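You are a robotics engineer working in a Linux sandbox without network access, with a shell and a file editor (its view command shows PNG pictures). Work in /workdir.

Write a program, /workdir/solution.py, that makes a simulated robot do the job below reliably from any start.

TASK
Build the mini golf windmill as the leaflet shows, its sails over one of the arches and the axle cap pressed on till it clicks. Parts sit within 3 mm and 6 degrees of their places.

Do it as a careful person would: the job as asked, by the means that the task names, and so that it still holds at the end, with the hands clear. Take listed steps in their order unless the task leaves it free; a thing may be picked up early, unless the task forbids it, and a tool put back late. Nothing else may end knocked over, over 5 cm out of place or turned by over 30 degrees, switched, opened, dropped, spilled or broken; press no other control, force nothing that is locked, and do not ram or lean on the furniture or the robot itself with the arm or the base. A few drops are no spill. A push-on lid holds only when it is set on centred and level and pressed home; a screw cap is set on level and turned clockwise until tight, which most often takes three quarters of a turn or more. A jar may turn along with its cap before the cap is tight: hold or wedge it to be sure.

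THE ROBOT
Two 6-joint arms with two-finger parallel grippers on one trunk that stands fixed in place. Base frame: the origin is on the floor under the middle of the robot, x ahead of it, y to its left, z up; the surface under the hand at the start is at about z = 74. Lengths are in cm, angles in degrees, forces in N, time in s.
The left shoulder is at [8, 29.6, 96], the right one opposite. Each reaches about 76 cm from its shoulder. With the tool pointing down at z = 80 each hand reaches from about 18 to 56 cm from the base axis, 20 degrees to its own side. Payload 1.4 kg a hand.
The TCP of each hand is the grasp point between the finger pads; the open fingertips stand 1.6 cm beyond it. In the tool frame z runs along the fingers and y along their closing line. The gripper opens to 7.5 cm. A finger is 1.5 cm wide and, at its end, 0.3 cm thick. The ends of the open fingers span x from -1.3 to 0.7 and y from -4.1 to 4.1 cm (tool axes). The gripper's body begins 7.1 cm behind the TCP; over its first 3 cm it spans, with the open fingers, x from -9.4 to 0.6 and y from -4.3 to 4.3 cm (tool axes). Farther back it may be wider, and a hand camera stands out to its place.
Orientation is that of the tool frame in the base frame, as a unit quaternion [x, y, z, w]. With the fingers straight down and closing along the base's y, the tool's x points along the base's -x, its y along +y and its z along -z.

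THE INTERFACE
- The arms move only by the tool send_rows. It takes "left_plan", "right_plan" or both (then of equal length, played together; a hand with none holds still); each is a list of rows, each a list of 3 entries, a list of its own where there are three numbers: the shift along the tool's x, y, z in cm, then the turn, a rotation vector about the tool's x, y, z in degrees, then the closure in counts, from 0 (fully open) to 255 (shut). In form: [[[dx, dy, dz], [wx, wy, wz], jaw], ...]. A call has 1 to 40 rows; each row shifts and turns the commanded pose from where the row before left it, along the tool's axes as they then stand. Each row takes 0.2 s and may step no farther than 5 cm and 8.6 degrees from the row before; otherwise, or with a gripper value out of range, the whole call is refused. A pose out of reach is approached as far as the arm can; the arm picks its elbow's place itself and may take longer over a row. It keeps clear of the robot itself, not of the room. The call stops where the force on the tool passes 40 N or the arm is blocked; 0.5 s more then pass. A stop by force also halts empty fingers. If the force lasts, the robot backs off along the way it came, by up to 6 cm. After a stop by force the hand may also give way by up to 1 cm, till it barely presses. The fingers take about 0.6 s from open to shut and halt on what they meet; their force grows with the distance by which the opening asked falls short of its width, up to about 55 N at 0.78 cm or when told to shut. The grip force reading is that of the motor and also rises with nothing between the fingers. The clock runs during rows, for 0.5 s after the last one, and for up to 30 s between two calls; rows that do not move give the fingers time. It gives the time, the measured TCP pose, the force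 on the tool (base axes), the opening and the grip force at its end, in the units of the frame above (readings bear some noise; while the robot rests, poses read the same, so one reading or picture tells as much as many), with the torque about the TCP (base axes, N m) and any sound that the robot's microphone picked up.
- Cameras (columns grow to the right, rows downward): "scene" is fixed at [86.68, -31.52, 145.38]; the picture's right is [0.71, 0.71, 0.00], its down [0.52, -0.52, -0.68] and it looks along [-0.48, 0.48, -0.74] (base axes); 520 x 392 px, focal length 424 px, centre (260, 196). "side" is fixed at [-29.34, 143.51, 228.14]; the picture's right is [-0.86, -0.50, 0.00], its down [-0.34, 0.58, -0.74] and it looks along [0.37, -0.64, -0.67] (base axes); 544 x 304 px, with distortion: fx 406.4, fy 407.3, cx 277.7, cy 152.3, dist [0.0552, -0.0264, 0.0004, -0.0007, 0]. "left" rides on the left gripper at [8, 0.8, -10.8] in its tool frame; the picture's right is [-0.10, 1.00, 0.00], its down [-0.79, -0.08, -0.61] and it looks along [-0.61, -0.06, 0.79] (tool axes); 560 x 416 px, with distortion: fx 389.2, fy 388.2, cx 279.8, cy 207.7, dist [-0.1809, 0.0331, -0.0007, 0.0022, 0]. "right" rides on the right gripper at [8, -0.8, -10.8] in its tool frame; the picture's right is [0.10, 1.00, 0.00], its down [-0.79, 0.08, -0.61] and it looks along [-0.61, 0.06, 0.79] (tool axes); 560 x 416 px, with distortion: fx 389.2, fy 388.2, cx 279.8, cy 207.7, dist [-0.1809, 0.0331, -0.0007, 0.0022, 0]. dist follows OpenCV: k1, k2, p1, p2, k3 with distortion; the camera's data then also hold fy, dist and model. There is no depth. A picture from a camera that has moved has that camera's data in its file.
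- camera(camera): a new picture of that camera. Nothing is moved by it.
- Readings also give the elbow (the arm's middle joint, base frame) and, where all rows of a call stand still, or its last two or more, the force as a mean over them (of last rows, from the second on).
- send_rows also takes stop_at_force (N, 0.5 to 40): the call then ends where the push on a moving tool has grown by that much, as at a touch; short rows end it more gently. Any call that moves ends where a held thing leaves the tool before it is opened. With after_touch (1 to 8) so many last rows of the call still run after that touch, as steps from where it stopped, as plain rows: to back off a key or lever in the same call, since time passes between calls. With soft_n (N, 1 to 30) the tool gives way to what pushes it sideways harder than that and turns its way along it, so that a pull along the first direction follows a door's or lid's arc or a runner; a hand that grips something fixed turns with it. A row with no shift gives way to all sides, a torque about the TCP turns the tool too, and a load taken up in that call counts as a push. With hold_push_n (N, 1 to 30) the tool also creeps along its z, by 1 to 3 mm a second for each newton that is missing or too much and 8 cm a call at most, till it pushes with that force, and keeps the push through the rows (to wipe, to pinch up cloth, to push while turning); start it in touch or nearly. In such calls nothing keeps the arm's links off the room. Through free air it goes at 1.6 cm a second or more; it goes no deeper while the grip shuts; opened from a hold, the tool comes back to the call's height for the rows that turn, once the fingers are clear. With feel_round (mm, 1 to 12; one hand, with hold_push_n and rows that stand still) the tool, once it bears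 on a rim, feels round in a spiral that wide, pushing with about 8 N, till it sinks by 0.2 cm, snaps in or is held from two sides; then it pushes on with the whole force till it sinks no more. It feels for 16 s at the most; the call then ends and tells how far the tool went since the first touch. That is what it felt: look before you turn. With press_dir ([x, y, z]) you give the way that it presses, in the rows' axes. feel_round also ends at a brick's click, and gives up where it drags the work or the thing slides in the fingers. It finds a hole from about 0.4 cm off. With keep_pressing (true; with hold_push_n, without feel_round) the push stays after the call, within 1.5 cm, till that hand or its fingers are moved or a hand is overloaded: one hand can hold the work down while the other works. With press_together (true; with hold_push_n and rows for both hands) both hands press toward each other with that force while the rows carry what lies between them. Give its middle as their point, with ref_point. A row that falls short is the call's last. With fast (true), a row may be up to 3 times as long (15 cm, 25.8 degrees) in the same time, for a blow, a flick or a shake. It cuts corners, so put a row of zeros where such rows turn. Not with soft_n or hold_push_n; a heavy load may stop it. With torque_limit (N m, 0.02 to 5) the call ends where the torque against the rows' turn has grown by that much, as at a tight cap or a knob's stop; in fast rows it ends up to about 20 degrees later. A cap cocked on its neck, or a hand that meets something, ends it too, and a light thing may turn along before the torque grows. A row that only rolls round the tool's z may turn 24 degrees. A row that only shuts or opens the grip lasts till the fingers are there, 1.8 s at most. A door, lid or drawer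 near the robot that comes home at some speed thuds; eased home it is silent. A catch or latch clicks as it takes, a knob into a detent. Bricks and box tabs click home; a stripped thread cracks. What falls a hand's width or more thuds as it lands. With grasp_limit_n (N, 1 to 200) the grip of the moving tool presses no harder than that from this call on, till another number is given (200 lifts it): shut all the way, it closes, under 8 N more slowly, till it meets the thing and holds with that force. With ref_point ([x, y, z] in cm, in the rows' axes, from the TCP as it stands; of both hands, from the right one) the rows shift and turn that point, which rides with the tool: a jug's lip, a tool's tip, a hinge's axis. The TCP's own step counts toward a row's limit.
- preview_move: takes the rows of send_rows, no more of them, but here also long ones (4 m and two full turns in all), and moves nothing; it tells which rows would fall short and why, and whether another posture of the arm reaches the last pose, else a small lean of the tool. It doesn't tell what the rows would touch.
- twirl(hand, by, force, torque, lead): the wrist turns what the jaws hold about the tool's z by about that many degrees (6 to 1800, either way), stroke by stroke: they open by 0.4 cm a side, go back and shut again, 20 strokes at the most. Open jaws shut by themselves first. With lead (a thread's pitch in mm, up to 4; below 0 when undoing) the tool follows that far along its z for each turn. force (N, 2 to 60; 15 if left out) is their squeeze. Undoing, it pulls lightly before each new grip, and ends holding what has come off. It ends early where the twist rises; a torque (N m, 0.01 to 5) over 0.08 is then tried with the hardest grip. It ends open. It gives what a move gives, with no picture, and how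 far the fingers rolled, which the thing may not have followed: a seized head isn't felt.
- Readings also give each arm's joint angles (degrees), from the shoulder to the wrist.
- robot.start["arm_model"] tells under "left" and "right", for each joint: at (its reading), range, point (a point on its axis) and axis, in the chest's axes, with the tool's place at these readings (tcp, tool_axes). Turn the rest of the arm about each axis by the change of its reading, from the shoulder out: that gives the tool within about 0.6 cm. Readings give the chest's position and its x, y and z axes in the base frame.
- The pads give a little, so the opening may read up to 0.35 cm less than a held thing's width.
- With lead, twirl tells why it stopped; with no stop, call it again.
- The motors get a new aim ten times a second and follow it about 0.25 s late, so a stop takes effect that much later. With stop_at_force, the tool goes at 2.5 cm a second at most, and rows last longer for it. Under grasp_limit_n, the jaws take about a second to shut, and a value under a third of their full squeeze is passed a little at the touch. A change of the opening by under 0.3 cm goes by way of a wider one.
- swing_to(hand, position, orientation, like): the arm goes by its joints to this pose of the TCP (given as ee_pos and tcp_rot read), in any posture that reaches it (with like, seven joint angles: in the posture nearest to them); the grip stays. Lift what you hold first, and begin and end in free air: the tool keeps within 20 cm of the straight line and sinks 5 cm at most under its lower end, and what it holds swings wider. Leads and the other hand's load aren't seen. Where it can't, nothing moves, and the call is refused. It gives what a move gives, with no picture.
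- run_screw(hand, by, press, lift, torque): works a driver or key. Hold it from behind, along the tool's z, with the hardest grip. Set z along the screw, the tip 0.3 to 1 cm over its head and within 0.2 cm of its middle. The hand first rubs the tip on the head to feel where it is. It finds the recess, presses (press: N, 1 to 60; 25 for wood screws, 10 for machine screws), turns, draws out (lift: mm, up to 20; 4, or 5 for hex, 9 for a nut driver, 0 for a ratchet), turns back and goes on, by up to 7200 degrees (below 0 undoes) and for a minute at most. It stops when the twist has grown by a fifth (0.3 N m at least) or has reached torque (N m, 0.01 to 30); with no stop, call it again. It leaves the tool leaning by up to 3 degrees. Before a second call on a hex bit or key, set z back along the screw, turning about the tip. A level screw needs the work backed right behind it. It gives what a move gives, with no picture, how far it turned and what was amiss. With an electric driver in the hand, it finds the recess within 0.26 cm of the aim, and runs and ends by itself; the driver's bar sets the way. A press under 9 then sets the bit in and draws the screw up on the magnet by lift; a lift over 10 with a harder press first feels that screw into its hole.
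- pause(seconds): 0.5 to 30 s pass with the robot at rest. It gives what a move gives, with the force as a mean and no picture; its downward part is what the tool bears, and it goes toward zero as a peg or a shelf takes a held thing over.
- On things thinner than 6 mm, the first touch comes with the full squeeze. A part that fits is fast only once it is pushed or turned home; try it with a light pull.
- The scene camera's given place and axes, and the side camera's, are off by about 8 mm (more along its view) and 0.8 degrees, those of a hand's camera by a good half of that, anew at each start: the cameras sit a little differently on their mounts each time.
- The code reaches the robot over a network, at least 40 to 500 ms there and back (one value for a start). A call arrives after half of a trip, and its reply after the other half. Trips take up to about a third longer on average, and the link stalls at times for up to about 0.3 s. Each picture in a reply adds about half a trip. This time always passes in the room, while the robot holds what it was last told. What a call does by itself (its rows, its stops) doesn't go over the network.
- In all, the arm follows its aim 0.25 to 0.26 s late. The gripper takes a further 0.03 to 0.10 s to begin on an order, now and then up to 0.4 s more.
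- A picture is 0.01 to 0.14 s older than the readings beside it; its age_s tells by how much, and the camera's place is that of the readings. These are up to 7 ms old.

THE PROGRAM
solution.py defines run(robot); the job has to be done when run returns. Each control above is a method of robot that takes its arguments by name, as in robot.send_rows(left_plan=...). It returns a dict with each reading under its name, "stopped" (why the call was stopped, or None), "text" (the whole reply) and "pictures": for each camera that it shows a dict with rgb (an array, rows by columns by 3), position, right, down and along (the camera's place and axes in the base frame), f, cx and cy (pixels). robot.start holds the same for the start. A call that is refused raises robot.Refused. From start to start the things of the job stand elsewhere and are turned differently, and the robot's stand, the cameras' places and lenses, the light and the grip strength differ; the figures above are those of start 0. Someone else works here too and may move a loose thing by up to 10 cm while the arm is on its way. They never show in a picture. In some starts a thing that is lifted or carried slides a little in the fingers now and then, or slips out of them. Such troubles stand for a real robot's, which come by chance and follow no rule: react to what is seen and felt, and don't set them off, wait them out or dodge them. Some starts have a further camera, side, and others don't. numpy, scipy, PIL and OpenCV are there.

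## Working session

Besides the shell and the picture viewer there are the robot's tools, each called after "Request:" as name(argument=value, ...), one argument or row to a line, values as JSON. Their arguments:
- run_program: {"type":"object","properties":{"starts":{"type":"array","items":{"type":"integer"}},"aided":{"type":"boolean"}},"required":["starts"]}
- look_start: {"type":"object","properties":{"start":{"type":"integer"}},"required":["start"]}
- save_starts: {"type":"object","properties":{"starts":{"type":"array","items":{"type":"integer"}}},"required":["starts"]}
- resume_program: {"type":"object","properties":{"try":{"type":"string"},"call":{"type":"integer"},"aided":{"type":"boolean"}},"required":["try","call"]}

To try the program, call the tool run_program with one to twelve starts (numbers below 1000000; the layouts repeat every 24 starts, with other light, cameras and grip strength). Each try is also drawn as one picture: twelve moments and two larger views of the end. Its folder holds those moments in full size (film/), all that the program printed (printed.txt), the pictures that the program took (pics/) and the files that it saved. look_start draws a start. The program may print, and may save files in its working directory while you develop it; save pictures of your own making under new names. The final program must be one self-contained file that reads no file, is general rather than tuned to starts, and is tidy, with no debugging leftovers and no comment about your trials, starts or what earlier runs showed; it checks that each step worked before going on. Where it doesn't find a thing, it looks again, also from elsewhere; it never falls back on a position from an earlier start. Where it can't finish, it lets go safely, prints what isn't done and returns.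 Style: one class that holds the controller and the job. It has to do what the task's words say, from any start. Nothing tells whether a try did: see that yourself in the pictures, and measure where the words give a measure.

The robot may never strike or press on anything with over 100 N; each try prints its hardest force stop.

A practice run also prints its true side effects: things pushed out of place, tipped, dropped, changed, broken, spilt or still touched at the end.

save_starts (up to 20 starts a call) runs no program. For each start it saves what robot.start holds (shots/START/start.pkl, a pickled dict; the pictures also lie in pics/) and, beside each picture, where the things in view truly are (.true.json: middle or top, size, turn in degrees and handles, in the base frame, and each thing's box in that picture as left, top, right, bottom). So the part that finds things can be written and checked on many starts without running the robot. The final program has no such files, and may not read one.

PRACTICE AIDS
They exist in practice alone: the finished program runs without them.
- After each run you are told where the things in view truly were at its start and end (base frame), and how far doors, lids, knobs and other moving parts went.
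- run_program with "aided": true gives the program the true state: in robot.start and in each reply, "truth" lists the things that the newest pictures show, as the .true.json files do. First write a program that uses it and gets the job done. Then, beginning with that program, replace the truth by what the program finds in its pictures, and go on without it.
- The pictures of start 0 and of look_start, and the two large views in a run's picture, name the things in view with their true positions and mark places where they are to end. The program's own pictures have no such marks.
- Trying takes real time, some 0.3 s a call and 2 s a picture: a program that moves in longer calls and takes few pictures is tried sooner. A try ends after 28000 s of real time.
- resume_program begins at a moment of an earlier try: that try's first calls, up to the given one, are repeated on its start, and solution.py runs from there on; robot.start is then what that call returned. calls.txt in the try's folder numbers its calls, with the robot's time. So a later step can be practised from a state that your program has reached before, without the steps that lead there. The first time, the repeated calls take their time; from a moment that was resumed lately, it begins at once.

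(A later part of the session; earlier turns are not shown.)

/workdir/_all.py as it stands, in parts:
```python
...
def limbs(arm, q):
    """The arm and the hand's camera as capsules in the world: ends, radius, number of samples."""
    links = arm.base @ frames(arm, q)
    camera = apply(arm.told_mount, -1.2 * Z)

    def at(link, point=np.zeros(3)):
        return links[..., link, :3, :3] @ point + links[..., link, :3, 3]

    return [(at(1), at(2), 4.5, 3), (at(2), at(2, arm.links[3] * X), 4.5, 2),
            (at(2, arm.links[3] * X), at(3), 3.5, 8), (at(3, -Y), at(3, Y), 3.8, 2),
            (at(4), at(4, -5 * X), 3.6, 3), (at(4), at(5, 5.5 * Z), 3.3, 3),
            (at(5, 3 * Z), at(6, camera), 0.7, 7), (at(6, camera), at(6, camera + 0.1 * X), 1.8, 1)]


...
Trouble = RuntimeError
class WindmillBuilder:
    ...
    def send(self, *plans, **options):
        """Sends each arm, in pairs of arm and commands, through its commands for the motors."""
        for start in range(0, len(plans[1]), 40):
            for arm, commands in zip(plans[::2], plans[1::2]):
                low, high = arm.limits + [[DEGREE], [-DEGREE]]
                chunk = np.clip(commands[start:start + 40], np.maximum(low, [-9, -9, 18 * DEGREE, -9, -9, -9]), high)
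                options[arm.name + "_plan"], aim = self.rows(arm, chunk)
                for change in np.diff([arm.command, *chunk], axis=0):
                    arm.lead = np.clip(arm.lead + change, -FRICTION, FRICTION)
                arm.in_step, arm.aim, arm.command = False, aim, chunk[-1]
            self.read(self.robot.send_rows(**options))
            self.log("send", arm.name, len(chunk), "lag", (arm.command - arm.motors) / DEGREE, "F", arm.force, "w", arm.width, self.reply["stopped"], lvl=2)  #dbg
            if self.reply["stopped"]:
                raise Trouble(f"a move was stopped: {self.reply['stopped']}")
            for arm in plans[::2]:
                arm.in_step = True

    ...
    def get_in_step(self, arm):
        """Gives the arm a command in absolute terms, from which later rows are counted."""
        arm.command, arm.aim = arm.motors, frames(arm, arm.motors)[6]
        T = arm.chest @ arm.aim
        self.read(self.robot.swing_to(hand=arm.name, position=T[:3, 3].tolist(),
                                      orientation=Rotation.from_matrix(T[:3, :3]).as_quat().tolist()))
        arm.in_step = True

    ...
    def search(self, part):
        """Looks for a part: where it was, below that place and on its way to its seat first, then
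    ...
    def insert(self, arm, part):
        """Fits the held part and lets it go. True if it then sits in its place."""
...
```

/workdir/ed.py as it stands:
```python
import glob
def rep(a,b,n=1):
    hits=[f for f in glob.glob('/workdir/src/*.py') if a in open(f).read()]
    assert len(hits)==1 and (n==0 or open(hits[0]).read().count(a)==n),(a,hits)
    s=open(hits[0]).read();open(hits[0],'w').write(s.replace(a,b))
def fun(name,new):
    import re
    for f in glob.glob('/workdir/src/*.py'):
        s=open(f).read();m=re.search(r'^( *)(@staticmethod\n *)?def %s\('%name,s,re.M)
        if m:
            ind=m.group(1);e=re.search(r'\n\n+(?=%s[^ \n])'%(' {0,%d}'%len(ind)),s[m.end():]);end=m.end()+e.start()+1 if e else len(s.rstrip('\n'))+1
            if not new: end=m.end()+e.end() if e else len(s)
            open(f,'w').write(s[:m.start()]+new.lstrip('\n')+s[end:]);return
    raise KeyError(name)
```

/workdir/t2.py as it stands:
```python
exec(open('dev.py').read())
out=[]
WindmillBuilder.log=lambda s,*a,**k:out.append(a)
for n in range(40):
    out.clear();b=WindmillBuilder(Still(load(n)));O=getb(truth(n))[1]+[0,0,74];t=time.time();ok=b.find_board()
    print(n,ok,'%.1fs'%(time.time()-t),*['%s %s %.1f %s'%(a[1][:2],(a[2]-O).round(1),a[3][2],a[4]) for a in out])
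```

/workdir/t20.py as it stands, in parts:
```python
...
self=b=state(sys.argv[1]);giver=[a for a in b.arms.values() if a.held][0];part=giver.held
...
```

```bash
cd /workdir; tail -c +19001 src/i_job.py; cat m5.py; cat lg.sh seg.sh; cat t45.py
```

```text
ip, grip)), "on", support.T[:3, 3], self.tru(part))  #dbg
            if min(part.share, support.share if with_seat else 1) > (0.7 if doubt == 1 else 0.55):
                return views
            arm.grip = grip
        raise Trouble(f"the {part.name} or its seat isn't seen where it should be")

    def advance(self, arm, part, depth, aside=0.0, **pace):
        """Brings the held part to this distance from its seat, and measures it there. False if its
        way was barred; the arm then stops pressing and lets the part come straight again."""
        goal, way = self.goal_of(part)
        tool, tip, free = shifted(goal, aside) @ inv(arm.grip), apply(arm.grip, part.tip), True
        if self.misfit(part)[0] < depth - 0.3:
            self.creep(arm, shifted(tool, -way * depth), tip, -way)
            arm.way_out = -way
        elif not (free := self.creep(arm, shifted(tool, -way * depth), tip, way, **pace)):
            self.log("BARRED", part.name, self.misfit(part))  #dbg
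            straight = joints_for(arm, shifted(tool, -way * self.misfit(part)[0]))
            self.relax(arm, motors_for(arm, straight)[0] if np.isfinite(strain(arm, straight)) else arm.motors)
        self.measure(arm, part)
        return free

    def line_up(self, arm, part, gate, aside):
        """Sets the held part straight and centred just before the opening. False if that fails."""
        if not self.advance(arm, part, gate + 0.7, aside):
            return False
        if self.misfit(part)[2] > 2:
            goal, way = self.goal_of(part)
            self.glide(arm, shifted(goal, -way * (gate + 0.9)) @ inv(arm.grip), speed=1)
            self.measure(arm, part)
        for allowed in (0.08, 0.11, 0.2):
            if not self.advance(arm, part, gate + 0.25, aside, step=0.15, within=0.05):
                break
            if self.misfit(part, aside)[1] < allowed:
                return True
        return False

    def thread(self, arm, part, gate):
        """Leads the held part into the opening that lies this far from its seat. At the axle it aims
        a little high, since a mill that is pushed tips back and so lifts the axle into the hole."""
        for attempt in range(5):
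            way = self.seats(part)[1]
            aside = np.clip(0.05 * (attempt - 1), 0, 0.12) * unit(across(self.rng.normal(size=3), way))
            aside += 0.13 * across(Z, way)
            lined_up = self.line_up(arm, part, gate, aside)
            start = shifted(arm.tool, -way * max(gate + 1.5 - self.misfit(part)[0], 0.8))
            if lined_up:
                self.advance(arm, part, gate - 0.6, aside, step=0.18)
                if self.misfit(part)[0] < gate - 0.3:
                    return
            self.log("RETRY", part.name, gate, self.misfit(part), lvl=0)  #dbg
            self.creep(arm, start, apply(arm.grip, part.tip), -way)
            arm.way_out = -way
            if attempt % 2 == 0:
                self.watch(arm, part, stray=True)
            else:
                self.measure(arm, part)
        raise Trouble(f"the {part.name} doesn't find its way in")

    def skew(self):
        """The turn about the tower that would bring the axle straight over the arch."""
        return rotvec(inv(self.bodies["head"].T) @ self.base.T)[2]

    def straighten(self, arm, part):
        """Turns the head straight by the held part on its axle."""
        head = self.bodies[part.on]
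        for allowed in (1.3, 1.8, 2.2):
            if abs(self.skew()) > allowed * DEGREE:
                self.log("STRAIGHTEN", part.name, self.skew() / DEGREE)  #dbg
                move = head.T @ pose(R=rot(Z * self.skew())) @ inv(head.T)
                for body in [head] + self.riders(head):
                    body.T = move @ body.T
                tool = move @ arm.tool
                self.glide(arm, tool, speed=0.6)
                self.creep(arm, tool, apply(arm.grip, part.tip), self.seats(part)[1], within=0.06)
                self.measure(arm, part)

    def relax(self, arm, motors=None):
        """Lets the command fall back to where the arm is, or to these angles, so that it no longer presses."""
        self.send(arm, np.linspace(arm.command, arm.motors if motors is None else motors, 4)[1:])

    @staticmethod
    def push(arm, force):
        """By how much each command has to lead so that the fingertips press with this force."""
        return jacobian(arm, PAD)[:3].T @ force / 100 / STIFFNESS

    def press(self, arm, way):
        """Presses for a moment."""
        self.send(arm, arm.command + np.outer([0.5, 1, 1, 1, 0.5, 0], self.push(arm, way * SEATING_FORCE)))

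    def touch(self, arms, tools, width, way, body):
        """Brings one of the hands, along the way, to the best of these tool poses on the body."""
        options = []
        for arm in arms:
            other = self.other(arm)
            hulls = self.obstacles(body) + (arm_hulls(other, other.q, other.width) if other.held else [])
            cost = self.reach_costs(arm, body.T @ np.array([t[0] for t in tools]), width, hulls, -2 * way)
            cost += [t[2] for t in tools]
            options.append((cost.min(), arm, tools[cost.argmin()][0]))
        cost, arm, tool = min(options, key=lambda option: option[0])
        self.log("touch", body.name, arm.name, cost, tool[:3, 2])  #dbg
        if not np.isfinite(cost):
            raise Trouble(f"no hand can bear on the {body.name}")
        if not self.other(arm).held:
            self.withdraw(self.other(arm))
        self.open(arm, width)
        self.travel(arm, joints_for(arm, shifted(body.T @ tool, -2 * way)))
        self.look(*self.arms)
        self.creep(arm, body.T @ tool, PAD, way, step=0.25)
        return arm

    def squeeze(self, arm, helper, way):
        """Presses both hands toward each other, ever harder till a sound is heard, and eases off."""
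        start, end = apply(arm.tool, PAD), apply(helper.tool, PAD)

        def harder(hand, line):
            aside = across(start - apply(hand.tool, PAD), line)
            steering = np.linalg.solve(jacobian(hand, PAD), np.r_[limited(0.5 * aside, 0.1), 0, 0, 0])
            return hand.command + np.outer([0.5, 1], self.push(hand, 3 * line) + steering)

        for force in range(3, 61, 3):
            self.send(arm, harder(arm, unit(end - start)), helper, harder(helper, unit(start - end)))
            self.log("squeeze", force, arm.force, helper.force, arm.tool[:3, 3], helper.tool[:3, 3])  #dbg
            if self.clicked or -arm.force @ way > 28 or norm(apply(arm.tool, PAD) - start) > 0.6 + 0.02 * force:
                break
        for _ in range(2):
            self.send(arm, np.linspace(arm.command, arm.motors, 4)[1:],
                      helper, np.linspace(helper.command, helper.motors, 4)[1:])
            self.log("squeeze", 0, arm.force, helper.force, arm.tool[:3, 3], helper.tool[:3, 3])  #dbg

    def click_on(self, arm, cap):
        """Presses the cap home while the other hand's shut fingers back the head, and lets it go."""
        head, helper = self.bodies[cap.on], self.other(arm)
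        self.straighten(arm, cap)
        if not self.clicked:
            way = self.seats(cap)[1]
            self.touch([helper], backstops(helper.side), 0, -way, head)
            self.creep(arm, shifted(self.goal_of(cap)[0], -0.2 * way) @ inv(arm.grip), PAD, way, steer=0.3)
            self.squeeze(arm, helper, way)
            self.back_off(helper)
            if not self.clicked:
                raise Trouble("the cap didn't click")
        self.let_go(arm)
        cap.T = self.goal_of(cap)[0]

    def let_go(self, arm):
        arm.held = None
        self.grip(arm, arm.width + 1.2)
        self.back_off(arm)

    def back_off(self, arm):
        """Draws the hand back the way it came, until it has room."""
        if not arm.in_step:
            self.get_in_step(arm)
        way, arm.way_out = arm.way_out, None
        if way is not None:
            tools = shifted(arm.tool, np.outer(np.arange(12), way))
            q = joints_for(arm, tools)
            count = 1 + np.isfinite(strain(arm, q[1:])).cumprod().sum()
            if count > 1:
                room = self.room(arm, q[:count], arm.width)
                if room[0] < 1.5:
                    self.glide(arm, tools[room.clip(None, 1.5).argmax()])

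    def sits_well(self, part, doubt):
        """Measures a part that was let go, from other sides too if it doesn't seem to be in its place."""
        part.cov, seek = spread([0.1, 0.1, doubt], [1, 1, 2], part.T), [part]
        if part.on == "head":
            part.cov, self.bodies["head"].cov = spread(0.3, 2), spread([0.2, 0.2, 0.1], [0.5, 0.8, 2.5])
            seek.append(self.bodies["head"])
        self.look(*self.arms, seek=seek)
        self.log("sits", part.name, "%.2f/%d" % (part.share, part.expected), self.misfit(part), "skew %.1f" % (self.skew() / DEGREE), self.tru(part))  #dbg
        if part.share < 0.6 or not self.is_seated(part):
            self.search(part)
        return self.is_seated(part)

    def push_home(self, arm, part):
        """Lowers the threaded part into its seat, presses it down and lets it go."""
        self.advance(arm, part, part.short, steer=0.3)
        if self.misfit(part)[0] > part.gates[-1] - 0.3:
            raise Trouble(f"the {part.name} hasn't gone in")
        goal, way = self.goal_of(part)
        if not part.short:
            self.press(arm, way)
        if part.kind in ("deck", "tube", "head"):  # over the base's middle, lest the joints' play add up
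            self.creep(arm, shifted(arm.tool, across(gap(self.base.T, part.T)[:3], way)), PAD, way, within=0.06)
        self.let_go(arm)
        if part.short:
            part.T = shifted(goal, -way * part.short / 2)

    def slide_on(self, arm, part):
        """Hangs the threaded part on the axle and pushes it along loose, so that it can't jam."""
        depth = part.gates[0] - 1.2
        if self.misfit(part)[0] > depth:
            self.advance(arm, part, depth, 0.05 * Z, steer=0.3)
        if self.misfit(part)[0] > depth + 0.3:
            raise Trouble(f"the {part.name} hasn't gone onto the axle")
        self.straighten(arm, part)
        (goal, way), tips = self.goal_of(part), apply(arm.tool, FINGER_TIP * (X + Z))
        back = goal[:3, 3] - way * part.shape.points[:, 2].max()
        tool = shifted(arm.tool, back - tips[(tips @ way).argmax()])
        arm.held = None
        self.grip(arm, arm.width + 1.2)
        self.creep(arm, shifted(tool, -way * (self.misfit(part)[0] + 0.6)), PAD, -way, within=0.1)
        self.grip(arm, 1.5)
        self.creep(arm, shifted(tool, 0.1 * way), PAD, way, steer=0.4)
        part.T = goal
        self.back_off(arm)

    def insert(self, arm, part):
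        """Fits the held part and lets it go. True if it then sits in its place."""
        arm = self.carry(arm, part)
        self.watch(arm, part, stray=self.setbacks > 0)
        misfit = self.misfit(part)
        for gate in part.gates:
            if (misfit > [gate - 0.3, 0.3, 3]).any() and not self.clicked:
                self.thread(arm, part, gate)
            if part.detour:
                self.advance(arm, part, part.gates[-1] + 1.2)
                part.detour = 0
        finish = self.click_on if part.kind == "cap" else self.slide_on if part.on == "head" else self.push_home
        finish(arm, part)
        return self.sits_well(part, 0.2 + part.short / 2)

    def is_finished(self, part):
        if part.kind == "cap":
            return self.clicked and abs(self.skew()) < min(2.2 + 0.3 * self.setbacks, 3.5) * DEGREE
        return self.is_seated(part) or (part.on == "head" and self.clicked)

    def install(self, part):
        """One step of the leaflet, from whatever state an earlier attempt has left."""
        for arm in self.arms.values():
            if arm.held and (arm.held is not part or self.setbacks == 4):
                self.put_down(arm)
        if self.holder(part) and not self.is_engaged(part):
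            self.examine(self.holder(part), part)
        if not self.holder(part) and (part.lost or self.setbacks):
            self.search(part)
        if self.holder(part) or not self.is_finished(part):
            if not self.insert(self.holder(part) or self.pick_up(part), part) and part.kind == "arched wall":
                self.tamp(part)
            if not self.is_finished(part):
                raise Trouble(f"the {part.name} doesn't sit as it should")
        if part.on != "head":  # of its equal poses, the one from which the next part's seat is counted
            part.T = part.T @ inv(self.goal_of(part)[0]) @ self.seats(part)[0][0]
        part.done = True
        self.log("RESULT", part.name, self.misfit(part), self.tru(part))  #dbg
        self.save(part.name + " done")  #dbg

    def next_part(self):
        """The first part that is missing, unless later ones are in its way."""
        missing = next((part for part in self.parts if not part.done), None)
        later = self.parts[self.parts.index(missing):] if missing else []
        return None if any(part.done and part.kind != missing.kind for part in later) else missing

    def proceed(self):
        """Takes stock of the hands and, in doubt, of the mill, and fits the next part."""
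        self.read(self.robot.pause(seconds=1.5))
        for arm in self.arms.values():
            if arm.held and arm.width < 0.25:
                arm.held.lost, arm.held = True, None
        if self.setbacks in (2, 5) or any(body.done and body.share < 0.6 and body.expected > 40
                                          for body in self.bodies.values()):
            self.inspect()
        if self.next_part():
            self.install(self.next_part())
        if not self.next_part():
            self.inspect()

    def tamp(self, part):
        """Pushes an arched wall home with the fingertips, if it has got stuck in its slots."""
        if (self.misfit(part) > [part.gates[-1], 0.8, 10]).any():
            return
        goal, way = self.goal_of(part)
        tools = pinches(WALL_HEIGHT * Z, Y, 4, np.arange(0, 41, 10), floor=WALL_HEIGHT)
        arm = self.touch(self.arms.values(), tools, 4, way, part)
        self.log("TAMP", self.misfit(part), lvl=0)  #dbg
        self.creep(arm, goal @ inv(part.T) @ arm.tool, PAD, way, step=0.3, steer=0.3)
        self.press(arm, way)
        part.T = goal
        self.back_off(arm)
        self.sits_well(part, 0.5)

    def free_place(self, arm, part, count=30000):
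        """The tool's pose that sets the held part down: where it came from, or else on the board.
        The squat spacer and cap may be let go leaning, since they then fall upright."""
        headings, spin = turn(Z, self.rng.uniform(0, 360, (2, count)))
        leans = self.rng.uniform(0, 42, count) * (part.kind in ("spacer", "cap"))
        rests = self.rng.integers(len(part.rests), size=count)
        turns = headings @ turn(X, leans) @ spin @ np.array(part.rests)[rests]
        places = pose(np.c_[self.rng.uniform(-1, 1, (count, 2)) * (BOARD_HALF - 3),
                            BOARD_TOP - (turns[:, 2] @ part.shape.points.T).min(1)], turns)
        places = np.concatenate([[part.origin], places @ self.rng.choice(part.twins, count)])
        tools, cost = places @ inv(arm.grip), np.r_[0, 1 + leans / 40 + 3 * (rests > 0)]
        some = np.isfinite(strain(arm, joints_for(arm, tools))) & (tools[:, 2, 2] < 0.2)
        places, tools, cost = places[some], tools[some], cost[some]
        things = [h for body in self.known() if body not in (part, self.board) for h in hulls_of(body)]
        room = distance(apply(places, part.shape.points[::7]), things + list(hulls_of(self.board)[1:])).min(1)
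        cost += np.where(cost > 0, np.where(room > 1, 0.5 * (4 - room).clip(0), np.inf), 0)
        cost += self.reach_costs(arm, shifted(tools, 0.3 * Z), arm.width + 1.2, self.obstacles(), 4.5 * Z)
        self.log("place", cost.min(), np.isfinite(cost).sum())  #dbg
        if not np.isfinite(cost).any():
            raise Trouble(f"there is no place for the {part.name}")
        return tools[(cost + 0.3 * self.setbacks * self.rng.random(len(cost))).argmin()]

    def put_down(self, arm):
        """Leaves the held part where it is if its seat bears it, and else at a free place."""
        part = arm.held
        if self.misfit(part)[0] > part.gates[0] - 0.5 or not self.is_engaged(part):
            tool = self.free_place(arm, part)
            self.withdraw(self.other(arm))
            self.travel(arm, joints_for(arm, shifted(tool, 4.5 * Z)))
            self.look(arm.name)
            self.creep(arm, tool, PAD, -Z)
        self.relax(arm)
        self.let_go(arm)

    def persist(self, attempts, step, *arguments):
        """Carries out a step, and again if something goes wrong. False if it never worked."""
        for self.setbacks in range(attempts):
            try:
                step(*arguments)
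                return True
            except (Trouble, ValueError, self.robot.Refused) as trouble:
                print(f"Setback: {trouble}")
                self.log("TROUBLE", trouble)  #dbg
                self.save("trouble %d" % _L.n)  #dbg
        return False

    def build(self):
        """Goes through the leaflet as far as it can, and leaves the hands empty and clear."""
        if self.persist(3, self.survey):
            for _ in range(2 * len(self.parts)):
                if not (self.next_part() and self.persist(8, self.proceed)):
                    break
        for arm in self.arms.values():
            if arm.held:
                self.persist(3, self.put_down, arm)
        for arm in self.arms.values():
            self.persist(3, self.withdraw, arm)
        missing = [part.name for part in self.parts if not part.done]
        print(f"Not done: {', '.join(missing)}." if missing else "The windmill is built.")


def run(robot):
    WindmillBuilder(robot).build()
def main(b):
    if RESUME: WindmillBuilder.survey = lambda self: None
    if STOP: b.parts = b.parts[:STOP]
    b.build()
    print("t", b.reply["t"], "cpu %.0f" % (_tm.process_time() - _L.t0))
STOP = 0
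#!/bin/bash
# lg.sh RUN from to pattern
awk -v a=$2 -v b=$3 '$2>=a && $2<=b' $(ls -d /workdir/runs/$1 | tail -1)/log.txt | grep -E "${4:-.}" | sed -E 's/^. +([0-9]+) +[0-9]+ +/\1 /; s/ +/ /g; s/\[ /[/g; s/ \]/]/g; s/(^|[^0-9])0\.([0-9])/\1.\2/g' | cut -c1-${5:-190}
#!/bin/bash
# seg.sh RUN 'from state' 'to state' regex [width]
f=$(ls -d /workdir/runs/$1 | tail -1)/log.txt
a=$(grep "STATE $2 call" $f | head -1 | awk '{print $2}'); b=$(grep "STATE $3 call" $f | tail -1 | awk '{print $2}')
/workdir/lg.sh "$1" ${a:-0} ${b:-9999} "$4" ${5:-170}
exec(open('dev.py').read())
for r in sorted(glob.glob('runs/'+sys.argv[1])):
    out=[]
    for st in sys.argv[2:] or ('second_arched_wall_done','deck_done','tube','tube_done','head','head_done','sails','cap_done'):
        f=r+'/state_%s.pkl'%st
        if not os.path.exists(f): continue
        P=pickle.load(open(f,'rb'))[2];B=inv(P['base'][0]);s=''
        for k,pts in (('first plain wall',[7.5]),('second plain wall',[7.5]),('deck',[0]),('tube',[-4.5,4.5]),('head',[2])):
            if P[k][2] and (not 'plain' in k or st[:4] in('seco','deck','cap_')): s+=' '+k[0]+':'+'/'.join('%d'%round(100*apply(B@P[k][0],z*Z)[0]) for z in pts)
        out.append(s)
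    print(r[-3:],' |'.join(out))
```

```bash
cd /workdir; cat dbg.py | head -80; grep -rhi -E "leant|out of reach" runs/04*/log.txt runs/04*/calls.txt runs/04*/printed.txt | cut -c1-400 | head -20; ls runs/044_start171 | head -40
```

```text
import pickle as _pk, time as _tm, os as _os, traceback as _tb
np.set_printoptions(precision=2, suppress=True, linewidth=200)
def dg(d): return np.r_[d[:3], np.degrees(d[3:])]
_L = Record(f=None, t0=_tm.process_time(), n=0, rec=[], truth={}, echo=0, views=[], O=None)
def _log(self, *a, lvl=1, view=None):
    s = " ".join(str(x) for x in a)
    if view is not None:
        _L.views.append((view.call, view.name, view.T, view.cov, np.array(view.screens, np.float32), {b.name: b.T for b in self.known()}, self.casts.get(view.name, 0)))
        s += " #%d" % view.call
    if _L.f: _L.f.write("%d %4d %5.0f %s\n" % (lvl, _L.n, _tm.process_time() - _L.t0, s)); _L.f.flush()
    if lvl <= _L.echo: print(s)
WindmillBuilder.log = _log
_picture = WindmillBuilder.picture
def _pic(self, name):
    v = _picture(self, name); v.call = _L.n; return v
WindmillBuilder.picture = _pic
class _Proxy:
    def __init__(s, r):
        s.r = r; s.start = r.start; s.Refused = r.Refused; _L.rec.append(("start", {}, r.start)); s.note(r.start)
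    def note(s, rep):
        for t in rep.get("truth", []):
            _L.truth.setdefault(t["name"], []).append((_L.n, t))
            if t["name"] == "windmill base" and _L.O is None: _L.O = np.array(t["centre"]) - [6.5, 0, 1.5]
    def __getattr__(s, k):
        def f(**kw):
            _L.n += 1
            try: rep = getattr(s.r, k)(**kw)
            except s.Refused as e:
                _L.rec.append((k, kw, str(e))); raise
            _L.rec.append((k, kw, rep)); s.note(rep)
            for line in rep.get("text", "").split("\n"):
                if k == "send_rows" and not line.startswith(("t:", "left_", "right_", "chest", "left joints", "right joints")): _log(None, "SOUND", line[:300], lvl=0)
            return rep
        return f
def _save(self, tag):
    st = {k: v for k, v in vars(self).items() if k not in ("robot", "views", "reply", "parts", "bodies", "board", "base", "fixed", "stand")}
    fx = {k: Record(T=v.T, cov=v.cov) for k, v in self.fixed.items()}
    _pk.dump((st, fx, {p.name: (p.T, p.cov, p.done, p.lost, getattr(p, 'origin', None)) for p in self.bodies.values()}, _L.O), open("state_%s.pkl" % tag.replace(" ", "_"), "wb"))
    self.log("STATE", tag, "call", _L.n, "t", self.reply["t"])
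def _restore(self, path):
    st, fx, ps, _L.O = _pk.load(open(path, "rb"))
    vars(self).update(st); self.fixed = fx
    self.bodies = {body.name: body for body in make_kit()}
    self.stand, self.board, self.base, *self.parts = self.bodies.values()
    for p in self.bodies.values(): p.T, p.cov, p.done, p.lost, p.origin = ps[p.name]
    for a in self.arms.values():
        if a.held: a.held = self.bodies[a.held.name]
        if not hasattr(a, "lead"): a.lead = np.zeros(6)
WindmillBuilder.save = _save
def _tru(self, part):
    nm = {"base": "windmill base", "plain wall": "plain mill wall", "arched wall": "arched mill wall", "deck": "mill deck", "tube": "tower tube", "head": "mill head", "spacer": "cork spacer", "sails": "sail cross", "cap": "yellow axle cap"}[part.kind]
    L = [t for n, t in _L.truth.get(nm, []) if n == _L.truth[nm][-1][0]]
    if not L or part.T is None or _L.O is None: return ""
    P = part.shape.points; c = apply(part.T, (P.min(0) + P.max(0)) / 2)
    t = min(L, key=lambda t: norm(t["centre"] - _L.O - c))
    return "est-true %s true %s tilt %s yaw %s" % (c - (t["centre"] - _L.O), t["centre"] - _L.O, t["tilt"], t["yaw"])
WindmillBuilder.tru = _tru
def run(robot):
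    _L.f = open("log.txt", "w"); _L.n = 0; _L.rec = []; _L.views = []; _L.truth = {}; _L.O = None; _L.t0 = _tm.process_time()
    try:
        if RESUME:
            b = WindmillBuilder.__new__(WindmillBuilder); b.robot = _Proxy(robot); b.reply = robot.start; _restore(b, RESUME)
        else: b = WindmillBuilder(_Proxy(robot))
        main(b)
    except Exception:
        s = _tb.format_exc(); print(s[-1200:]); _L.f.write(s)
    finally:
        _pk.dump((_L.rec, _L.views), open("rec.pkl", "wb")); _L.f.close()
RESUME = None
0  341    43 SOUND the left forearm leant on something, up to 4 N
0  342    43 SOUND the left forearm leant on something, up to 4 N
0  343    43 SOUND the left forearm leant on something, up to 4 N
0  344    43 SOUND left hand out of reach, approached as far as the arm can: row 1 (row 1: the arm would meet the other arm; short by 0.3 cm and 0.0 degrees)
0  344    43 SOUND the left forearm leant on something, up to 4 N
0  345    43 SOUND left hand out of reach, approached as far as the arm can: row 1 (row 1: the arm would meet the other arm; short by 0.3 cm and 0.0 degrees)
SOUND the left forearm leant on something, up to 4 N
SOUND the left forearm leant on something, up to 4 N
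SOUND the left forearm leant on something, up to 4 N
SOUND left hand out of reach, approached as far as the arm can: row 1 (row 1: the arm would meet the other arm; short by 0.3 cm and 0.0 degrees)
SOUND the left forearm leant on something, up to 4 N
SOUND left hand out of reach, approached as far as the arm can: row 1 (row 1: the arm would meet the other arm; short by 0.3 cm and 0.0 degrees)
calls.txt
film
film.png
log.txt
pics
printed.txt
rec.pkl
solution.py
state_cap.pkl
state_cap_done.pkl
state_deck.pkl
state_deck_done.pkl
state_first_arched_wall.pkl
state_first_arched_wall_done.pkl
state_first_plain_wall.pkl
state_first_plain_wall_done.pkl
state_head.pkl
state_head_done.pkl
state_sails.pkl
state_sails_done.pkl
state_second_arched_wall_again.pkl
state_second_arched_wall_done.pkl
state_second_plain_wall.pkl
state_second_plain_wall_again.pkl
state_second_plain_wall_done.pkl
state_spacer.pkl
state_spacer_done.pkl
state_trouble_379.pkl
state_trouble_399.pkl
state_trouble_429.pkl
state_tube.pkl
state_tube_done.pkl
```

```bash
cd /workdir; cat src/g_parts.py; cat t3.py; cat t47.py; cat dev.py
```

```text
# ---------------------------------------------------------------- the leaflet's steps

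SQUEEZE = {"plain wall": 30, "arched wall": 30, "deck": 30, "tube": 8, "head": 12, "spacer": 12,
           "sails": 15, "cap": 20}  # N
AT_REST = spread(0.05, 0.4)  # how well the pose of an undisturbed thing is known
# How much a thing may shift (cm) and turn (degrees) unnoticed between two looks, in its own axes.
PLAY = {"base": ([0.03, 0.03, 0.003], [0.02, 0.02, 0.3]), "tube": (0.03, [0.3, 0.3, 0]),
        "head": (0.03, [0.3, 0.3, 0.8]), "sails": (0.05, [0.8, 0.8, 1.5])}
# How many degrees an upright thing turns till it looks the same.
PERIOD = {"base": 180, "plain wall": 180, "arched wall": 180, "deck": 180, "head": 360, "sails": 90}
SEATING_FORCE = 6  # N
HAND_OVER = 4.0  # the cost of passing a part from hand to hand
NEW_GRASP = 10.0  # the cost of laying it down and taking it anew


def spins(count):
    return pose(R=turn(Z, np.arange(count) * 360 / count))


def pinches(point, closing, width, tilts, cost=0.0, floor=None, down=-Z):
    """Grasps of a point along the closing line, the fingers tilted about that line: the tool's
    pose in the part's frame, the width and a cost. With `floor`, the fingertips reach that level."""
    grasps = []
    for z, y in itertools.product(turn(closing, np.array(tilts)) @ down, (closing, -closing)):
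        R = axes_of(np.cross(y, z), y, z)
        T = pose(point - R @ PAD, R)
        if floor is not None:
            T = shifted(T, -down * (floor + (apply(T, FINGER_TIP) @ down).max()))
        grasps.append((T, width, cost))
    return grasps


def backstops(side):
    """Poses of the shut fingers behind the head's back edge on this side, level with the axle."""
    tools = []
    for angle in (0, 10, 20):
        normal = turn(Z, side * angle) @ X
        point = np.array([2.5, side * 2.48, AXLE_Z]) + 0.68 * normal
        tools += pinches(point, normal, 0, np.arange(-100, 101, 10), 0.01 * abs(angle - 5))
    return [(T @ pose(0.8 * Z), width, cost) for T, width, cost in tools if T[1, 2] * side < -0.75]


def make_body(name, kind, T=None, **fields):
    return Record(name=name, kind=kind, shape=SHAPES[kind], T=T, cov=AT_REST, share=0.0, expected=0.0,
                  riders=[], lost=T is None, **{"on": None, "done": False, **fields})


def make_part(name, kind, grasps, twins, rests, on, seat, gates, tip, rack=None):
    """A part that goes, along its own -z, to `seat` in the frame of the body `on`.

    `twins` are the turns that leave it the same, `rests` the ways it can lie loose, `gates` the
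    distances from the seat at which it has to find an opening, `tip` the level of its leading end,
    and `rack` its place in the board's racks, if it has one.
    """
    fitting = [(T, width, cost + 0.6 * min(1, 1 + T[2, 2])) for T, width, cost in grasps
               if distance(apply(T, hand_cloud(width + 0.5)[0]), SHAPES[kind].hulls).min() > 0.05
               and distance(apply(inv(T), SHAPES[kind].points), hand_hulls(width + 0.5)).min() > 0.05]
    poses, widths, costs = map(np.array, zip(*fitting))
    # An arched wall slides home by itself, so an arm at the end of its reach may let it go short of
    # its seat, and leaning toward the robot as far as the slots allow. A leaning wall would wedge in
    # the slots' upper half, so it makes a detour and comes down beside them.
    early = [(1.2, 0, 0.7), (2.2, 3, 1.1), (2.7, 6.5, 1.6), (3.1, 10, 2.3)]
    releases = [(0, 0, 0)] + early * (kind == "arched wall")
    return make_body(name, kind, None if rack is None else pose(rack), grasps=poses, widths=widths,
                     costs=costs, twins=twins, round=len(twins) > 2, rests=rests, on=on, seat=seat,
                     ends=spins(24) if kind == "sails" else twins,
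                     gates=gates, tip=Z * tip, origin=None, steady=False, short=0, slant=pose(), detour=0,
                     releases=[(short, pose(4 * Z, turn(Y, -lean)) @ pose(-4 * Z), (0.7 + 0.07 * lean) * (lean > 0), cost)
                               for short, lean, cost in releases])


def make_kit():
    """The robot's stand, the board, the base, and the parts in the leaflet's order."""
    all_round, steep = np.arange(-180, 180, 10), np.arange(-60, 61, 10)
    flips = pose(R=turn(X, np.array([0, 180])))
    either_end = (flips[:, None] @ spins(24)).reshape(-1, 4, 4)
    on_side, upside_down = turn(X, 90), turn(X, 180)
    plain_rests = [on_side, EYE, turn(Y, 90)]
    arched_rests = [turn(Y, 90), EYE, on_side, upside_down]
    head_rests = [*turn(X, np.array([0, 90, -90, 140.4, -140.4])), turn(Y, 90)]
    plain = [grasp for x, z, cost in [(0, 6.2, 0), (1.8, 6.2, 0.1), (4, 6.4, 0.4), (3.6, 2.5, 0.3)]
             for grasp in pinches([x, 0, z], Y, 0.6, all_round, cost)]
    arched = [grasp for y, z, cost in [(0, 6.4, 0), (0, 6.9, 0.2), (2.2, 6.9, 0.3), (4.9, 6.7, 0.7)]
              for grasp in pinches([0, y, z], X, 0.6, np.arange(-111, 112, 3), cost)]
    arched += pinches([0, 4.5, 3], X, 0.6, all_round, 0.3)
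    deck = [grasp for R in turn(Z, np.arange(0, 180, 15))
            for grasp in pinches([0, 0, 2], R @ Y, 3.78, steep, floor=0.85)]
    tube = [grasp for z in (1, 2.6) for grasp in pinches([0, 0, z], Y, 4.5, np.arange(0, 101, 10))]
    head = pinches([0, 0, 1.9], Y, 4.96, np.arange(-180, 180, 3))
    spacer = pinches([0, 0, 0], Y, 2.4, np.arange(0, 61, 10), floor=-0.5)
    sails = [grasp for R in turn(Z, np.array([47, 57]))  # the hand's camera looks between two sails
             for grasp in pinches([0, 0, 1], R @ Y, 2.8, np.arange(0, 41, 10), floor=0.8)]
    cap = pinches([0, 0, 1], Y, 2.8, np.arange(0, 41, 10), floor=0.3)
    # Grasps for parts that have fallen over.
    plain += pinches([0, 0, 8.45], X, 2.4, steep, 2, floor=-0.2, down=-Y)
    arched += [grasp for y in (-3.95, 3.95) for grasp in pinches([0, y, 2.2], Y, 2.9, steep, 2, floor=-0.2, down=X)]
    head += [grasp for y, z in ((0, 3.5), (-1.5, 2), (1.5, 2)) for grasp in pinches([0, y, z], X, 5, all_round, 2)]
    spacer += pinches([0, 0, 0.6], Y, 2.4, [60, 70, 80, 90], 1.5)
    sails += pinches([6.8, 0.8, 0.3], Y, 3.05, steep, 2, floor=-1, down=Z)
    cap += pinches([0, 0, 1.05], Y, 2.8, [50, 60, 70, 80, 90], 1.5) + pinches([0, 0, 0], Y, 2.8, [0, 15, 30], 2, floor=-0.9, down=Z)

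    def on_axle(x):
        return pose([AXLE_ROOT - x, 0, AXLE_Z], turn(Y, -90))

    return [
        make_body("stand", "stand"),
        make_body("board", "board", pose()),
        make_body("base", "base", pose(BASE_ON_BOARD), rests=[EYE], round=False, origin=None, done=True),
        make_part("first plain wall", "plain wall", plain, spins(2), plain_rests, "base",
                  pose(-Y * WALL_Y), [1.1], -1.1, rack=(8, 17, 2.2)),
        make_part("second plain wall", "plain wall", plain, spins(2), plain_rests, "base",
                  pose(Y * WALL_Y), [1.1], -1.1, rack=(8, 23, 2.2)),
        make_part("first arched wall", "arched wall", arched, spins(2), arched_rests, "base",
                  pose(X * ARCH_X), [7.5, 3.75], 0, rack=(-4.5, 20, 1)),
        make_part("second arched wall", "arched wall", arched, spins(2), arched_rests, "base",
                  pose(-X * ARCH_X), [7.5, 3.75], 0, rack=(-10.5, 20, 1)),
        make_part("deck", "deck", deck, spins(2), [EYE], "base",
                  pose(Z * WALL_HEIGHT), [1.2], 0),
        make_part("tube", "tube", tube, either_end, [EYE, on_side], "deck",
                  pose(Z * 5.1), [2.2], -4.5),
        make_part("head", "head", head, spins(1), head_rests, "tube",
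                  pose(Z * 4.5), [2.0], -2.0, rack=(-7.5, 1.5, 3.1)),
        make_part("spacer", "spacer", spacer, either_end, [EYE, on_side], "head",
                  on_axle(0.8), [4.6], -0.8),
        make_part("sails", "sails", sails, spins(4), [EYE, upside_down], "head",
                  on_axle(1.6), [3.0], 0),
        make_part("cap", "cap", cap, spins(24), [EYE, on_side], "head",
                  on_axle(3.6), [1.0], 0),
    ]


exec(open('dev.py').read())
out=[]
WindmillBuilder.log=lambda s,*a,**k:out.append(a)
def ideal(n):
    b=WindmillBuilder(Still(load(n)));T=truth(n);O=getb(T)[1]+[0,0,74]
    for a in b.arms.values(): a.base=shifted(a.base,-O);set_motors(a,a.motors)
    b.stand.T=pose(-O)
    for t in T:
        for nm,k,dz,dy in[('mill deck','deck',1.4,90),('sail cross','sails',.9,45),('tower tube','tube',0,0),('cork spacer','spacer',0,0),('yellow axle cap','cap',.62,0)]:
            if t['name']==nm: b.bodies[k].T=pose(t['centre']-O-Z*dz,turn(Z,t['yaw']+dy)@turn(Y,90*(t['tilt']>80)))
    for p in b.bodies.values(): p.lost=p.T is None
    return b
if __name__=='__main__':
  for n in (map(int,sys.argv[1:]) if sys.argv[1:] else range(24)):
    b=ideal(n);t=time.time();row=[]
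    for p in b.parts:
        out.clear()
        if p.T is None: row.append('   none   ')
        else:
            try:
                a,g,w=b.plan_grasp(p);c=min(float(o[3].split()[0]) for o in out);row.append('%s%3.0f %4.1f '%(a.name[0],np.degrees(np.arccos(-g[2,2]*(1 if len(p.twins)<40 or g[2,2]<0 else -1))),c))
            except Trouble: row.append(' FAIL     ')
        p.T=b.seats(p)[0][0]
    print('%2d'%n,getb(truth(n))[1][:2].round(),'%.0fs'%(time.time()-t),*row)
  print([len(p.grasps) for p in b.parts])
exec(open('dev.py').read())
b=state('044_start171/state_first_arched_wall.pkl');R=loadrun('044_start171')
L,Rr=b.arms['left'],b.arms['right'];part=L.held
(goal,way)=b.goal_of(part);tool=shifted(goal,-way*part.short)@inv(L.grip);post=joints_for(L,tool)
print(part.short,part.detour,post/DEGREE, clearance(Rr,Rr.q[None],7.5,arm_hulls(L,post,L.width)))
for n in (258,335,339,340,341,343,347):
    if R[0][n][0] not in('send_rows','pause'): continue
    b.read(R[0][n][2]);print(n,L.q/DEGREE,Rr.q/DEGREE,clearance(Rr,Rr.q[None],7.5,arm_hulls(L,L.q,L.width))[0])
for i,(a,c,r,_) in enumerate(limbs(L,L.q)):
  for k,(a2,c2,r2,_) in enumerate(limbs(Rr,Rr.q)):
    D=norm(np.linspace(a,c,30)[:,None]-np.linspace(a2,c2,30),axis=2);u,v=np.unravel_index(D.argmin(),D.shape)
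    if D.min()-r-r2<7: print(i,k,'%.2f'%(D.min()-r-r2),u,v)
  P=apply(Rr.tool,hand_cloud(7.5)[0]);D=norm(np.linspace(a,c,30)[:,None]-P,axis=2);u,v=np.unravel_index(D.argmin(),D.shape)
  if D.min()-r<7: print(i,'hand %.2f'%(D.min()-r),u,hand_cloud(7.5)[0][v])
print(L.links)
import pickle,glob,time,sys,os
_s=''.join(open(f).read() for f in sorted(glob.glob('/workdir/src/*.py')));open('/workdir/_all.py','w').write(_s);exec(compile(_s,'/workdir/_all.py','exec'))
from mont import grid,pic
from show import load,truth,getb
np.set_printoptions(precision=2,suppress=True,linewidth=170)
def rgb_of(v): return np.clip(v.level**2-20,0,255)
def draw(v,bodies,sc=2,crop=None,others=(),gain=1.,pad=12):
    im=cv2.resize(np.clip(rgb_of(v)[...,::-1]*gain,0,255).astype(np.uint8),None,fx=sc,fy=sc,interpolation=cv2.INTER_CUBIC)
    e=find_edges(v,list(bodies),others,3); a,s=match(e.offset,e.strength,np.zeros(len(e.points)),1.5)
    for p,k in zip(e.pixels,s):
        cv2.circle(im,tuple((((p+.5)*sc-.5)*16).astype(int)),14 if sc>1.2 else 8,(0,255,0) if k>.15 else (255,0,255),-1,cv2.LINE_AA,4)
    if isinstance(crop,str):
        if len(e.pixels): lo=np.maximum(e.pixels.min(0)-pad,0);hi=e.pixels.max(0)+pad; crop=[*lo,*hi]
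        else: crop=None
    if crop is not None: c=np.maximum(np.array(crop)*sc,0).astype(int); im=im[c[1]:c[3],c[0]:c[2]]
    return im[::-1,::-1].copy() if v.size[0]==560 else im
def around(v,p,r):
    c=project(v,np.array(p,float));k=r*v.focal[0]/norm(p-v.T[:3,3]);return [*(c-k),*(c+k)],k
def zoom(v,bodies,p,r,size=400,**kw):
    cr,k=around(v,np.array(p,float),r);im=draw(v,bodies,min(size/2/k,8),cr,**kw)
    return im if im.size else np.zeros((10,10,3),np.uint8)
def rectify(v,o,u,w,ur,wr,res=40):
    a=np.arange(ur[0],ur[1],1/res);b=np.arange(wr[1],wr[0],-1/res)
    P=np.array(o,float)+a[None,:,None]*u+b[:,None,None]*w
    im=np.clip(sample(rgb_of(v),project(v,P))*1.4,0,255).astype(np.uint8)[...,::-1].copy()
    for i in range(int(np.ceil(ur[0])),int(ur[1])+1):
        for j in range(int(np.ceil(wr[0])),int(wr[1])+1):
            cv2.circle(im,(round((i-ur[0])*res),round((wr[1]-j)*res)),3 if i==0 and j==0 else 1,(255,255,0),-1)
    return im
def dg(d): return np.r_[d[:3],np.degrees(d[3:])]
exec(open('/workdir/dbg.py').read())
class Still:
    Refused=ValueError
    def __init__(s,st): s.start=st
    def camera(s,camera): return s.start
class Replay:
    Refused=ValueError
    def __init__(s,rec): s.rec=rec;s.start=rec[0][2];s.i=0
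    def __getattr__(s,k):
        def f(**kw):
            s.i+=1;_L.n=s.i;r=s.rec[s.i];assert r[0]==k,(s.i,r[0],k)
            if isinstance(r[2],str): raise s.Refused(r[2])
            return r[2]
        return f
def rundir(r): return sorted(glob.glob('/workdir/runs/%s'%r))[-1]
def loadrun(r): return pickle.load(open(rundir(r)+'/rec.pkl','rb'))
KIND={p.name:p.kind for p in make_kit()};KIND['board']='board'
def getview(R,call):
    c,name,T,cov,scr,B,cast=[v for v in R[1] if v[0]==call][-1]
    v=make_view(name,R[0][call][2]['pictures'][name],cast);v.T,v.cov,v.screens,v.call=T,cov,list(scr.astype(float)),call
    return v,[make_body(k,KIND[k],T) for k,T in B.items()]
def state(path):
    b=WindmillBuilder.__new__(WindmillBuilder);_restore(b,glob.glob('/workdir/runs/'+path)[0]);return b
```

```bash
cd /workdir; cp -r src old/src_1445; python3 t3.py 0 1 3 12 15 18 21 > /tmp/t3_before.txt; cat > /tmp/e.py <<'EOF'
import sys; sys.path.insert(0,'/workdir')
from ed import *
rep('''    return [(at(1), at(2), 4.5, 3), (at(2), at(2, arm.links[3] * X), 4.5, 2),
            (at(2, arm.links[3] * X), at(3), 3.5, 8), (at(3, -Y), at(3, Y), 3.8, 2),
''','''    knee = at(2, arm.links[3] * X)
    return [(at(1), at(2), 4.5, 3), (at(2), knee, 4.5, 2), (knee, at(3), 3.5, 8),
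            (at(2), at(3), 4.2, 8), (at(3, -Y), at(3, Y), 3.8, 2),
''')
rep('''            if self.reply["stopped"]:
                raise Trouble(f"a move was stopped: {self.reply['stopped']}")
''','''            hindrance = re.search("out of reach|leant on something", self.reply["text"])
            if self.reply["stopped"] or hindrance:
                raise Trouble(f"a move was hindered: {self.reply['stopped'] or hindrance[0]}")
''')
rep('''        for arm in self.arms.values():
            if arm.held and arm.width < 0.25:
''','''        for arm in self.arms.values():
            if not arm.in_step:
                self.get_in_step(arm)
            if arm.held and arm.width < 0.25:
''')
EOF
python3 /tmp/e.py; python3 t3.py 0 1 3 12 15 18 21 > /tmp/t3_after.txt; cat /tmp/t3_before.txt /tmp/t3_after.txt; python3 t47.py; tail -5 runs/044_start171/printed.txt
```

```text
 0 [49.  9.] 7s l 40  0.2  l 30  0.1  l 30  2.8  l 36  1.0  r 40  0.8  l 40  0.3  l 42  0.3  l 20  0.5  r 10  0.1  r 10  0.2 
 1 [ 39. -11.] 12s r 40  0.2  l 30  0.2  r 21  0.4  r 18  0.2  r 20  0.1  r 20  0.1  r 18  0.4  r 20  0.7  r 30  0.3  l 30  0.4 
 3 [44.  4.] 12s l 30  0.2  l 30  0.1  l 45  1.1  l 21  0.5  r 40  0.3  l 30  0.2  l 39  0.2  r 10  0.5  r 20  0.2  l 10  0.5 
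12 [34.  9.] 9s l 20  0.1  l 10  0.0  l 18  0.4  l 15  0.7  r 30  0.2  r 40  0.2  l 12  0.6  l 20  1.7  r 20  0.3  l 30  0.7 
15 [ 44. -11.] 12s r 40  0.3  l 40  0.3  r 42  0.9  r 21  0.3  r 30  0.2  r 30  0.1  r 33  0.2  r 20  0.6  r 20  0.2  l 40  0.5 
18 [39.  9.] 12s l 20  0.1  l 20  0.1  l 21  0.5  l 18  0.4  r 30  0.2  l 20  0.1  l 18  0.5  l 20  0.9  r 20  0.2  r 20  0.3 
21 [39. -6.] 12s l 40  0.3  l 30  0.1  r 24  0.6  r 21  0.3  r 20  0.1  l 40  0.2  r 21  0.8  r 20  0.6  r 20  0.3  r 20  0.3 
[210, 210, 620, 620, 266, 44, 319, 22, 42, 26]
 0 [49.  9.] 11s l 40  0.2  l 30  0.1  l 30  2.8  l 36  1.0  r 40  0.8  l 40  0.3  l 42  0.3  l 20  0.5  r 10  0.1  r 10  0.2 
 1 [ 39. -11.] 12s r 40  0.2  l 30  0.2  r 21  0.4  r 18  0.2  r 20  0.1  r 20  0.1  r 18  0.4  r 20  0.7  r 30  0.3  l 30  0.4 
 3 [44.  4.] 13s l 30  0.2  l 30  0.1  l 45  1.1  l 21  0.5  r 40  0.3  l 30  0.2  l 39  0.2  r 10  0.5  r 20  0.2  l 10  0.5 
12 [34.  9.] 14s l 20  0.1  l 10  0.0  l 18  0.4  l 15  0.7  r 30  0.2  r 40  0.2  l 12  0.6  l 20  1.7  r 20  0.3  l 30  0.7 
15 [ 44. -11.] 13s r 40  0.3  l 40  0.3  r 42  0.9  r 21  0.3  r 30  0.2  r 30  0.1  r 33  0.2  r 20  0.6  r 20  0.2  l 40  0.5 
18 [39.  9.] 14s l 20  0.1  l 20  0.1  l 21  0.5  l 18  0.4  r 30  0.2  l 20  0.1  l 18  0.5  l 20  0.9  r 20  0.2  r 20  0.3 
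21 [39. -6.] 14s l 40  0.3  l 30  0.1  r 24  0.6  r 21  0.3  r 20  0.1  l 40  0.2  r 21  0.8  r 20  0.6  r 20  0.3  r 20  0.3 
[210, 210, 620, 620, 266, 44, 319, 22, 42, 26]
0 0 [-21.64  56.57  60.08  43.44  41.64  60.13] (array([2.09]), array([2.09]))
258 [-21.72  55.47  40.22  64.45  41.9   60.46] [56.54 28.55 88.48 39.59 32.18 47.65] [2.12]
335 [-21.45  55.52  54.17  51.41  41.4   61.05] [56.58 28.68 88.47 39.23 32.34 47.71] [2.06]
340 [-21.56  55.87  55.41  49.88  41.34  60.98] [56.56 28.63 88.57 39.35 32.32 47.74] [2.04]
341 [-21.43  55.6   58.08  47.11  41.3   61.06] [56.49 28.75 88.41 40.03 32.17 47.64] [2.12]
343 [-21.49  55.57  59.27  45.84  41.34  61.12] [56.53 28.81 88.37 40.36 32.4  47.85] [2.09]
347 [-21.49  55.58  59.29  45.8   41.34  61.12] [56.52 28.84 88.33 40.37 32.39 47.84] [2.07]
0 5 5.15 29 29
1 5 5.13 4 29
2 5 4.45 10 29
2 hand 6.86 17 [ -9.4   4.5 -10.1]
3 5 2.60 9 29
3 hand 4.63 16 [ -9.4   4.5 -10.1]
[[ 6.   30.    0.  ]
 [ 2.   -0.    0.  ]
 [ 0.   -0.01 26.4 ]
 [-6.    0.   24.5 ]
 [-0.    0.01  7.4 ]
 [ 0.    0.    0.  ]
 [ 4.4  -0.   16.63]]
FOUND second arched wall [-10.52  20.01   1.01] [0. 0. 1.] True 
SOUND heard: snap
SKEW 0.2
The windmill is built.
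t 1217.4 cpu 82
```

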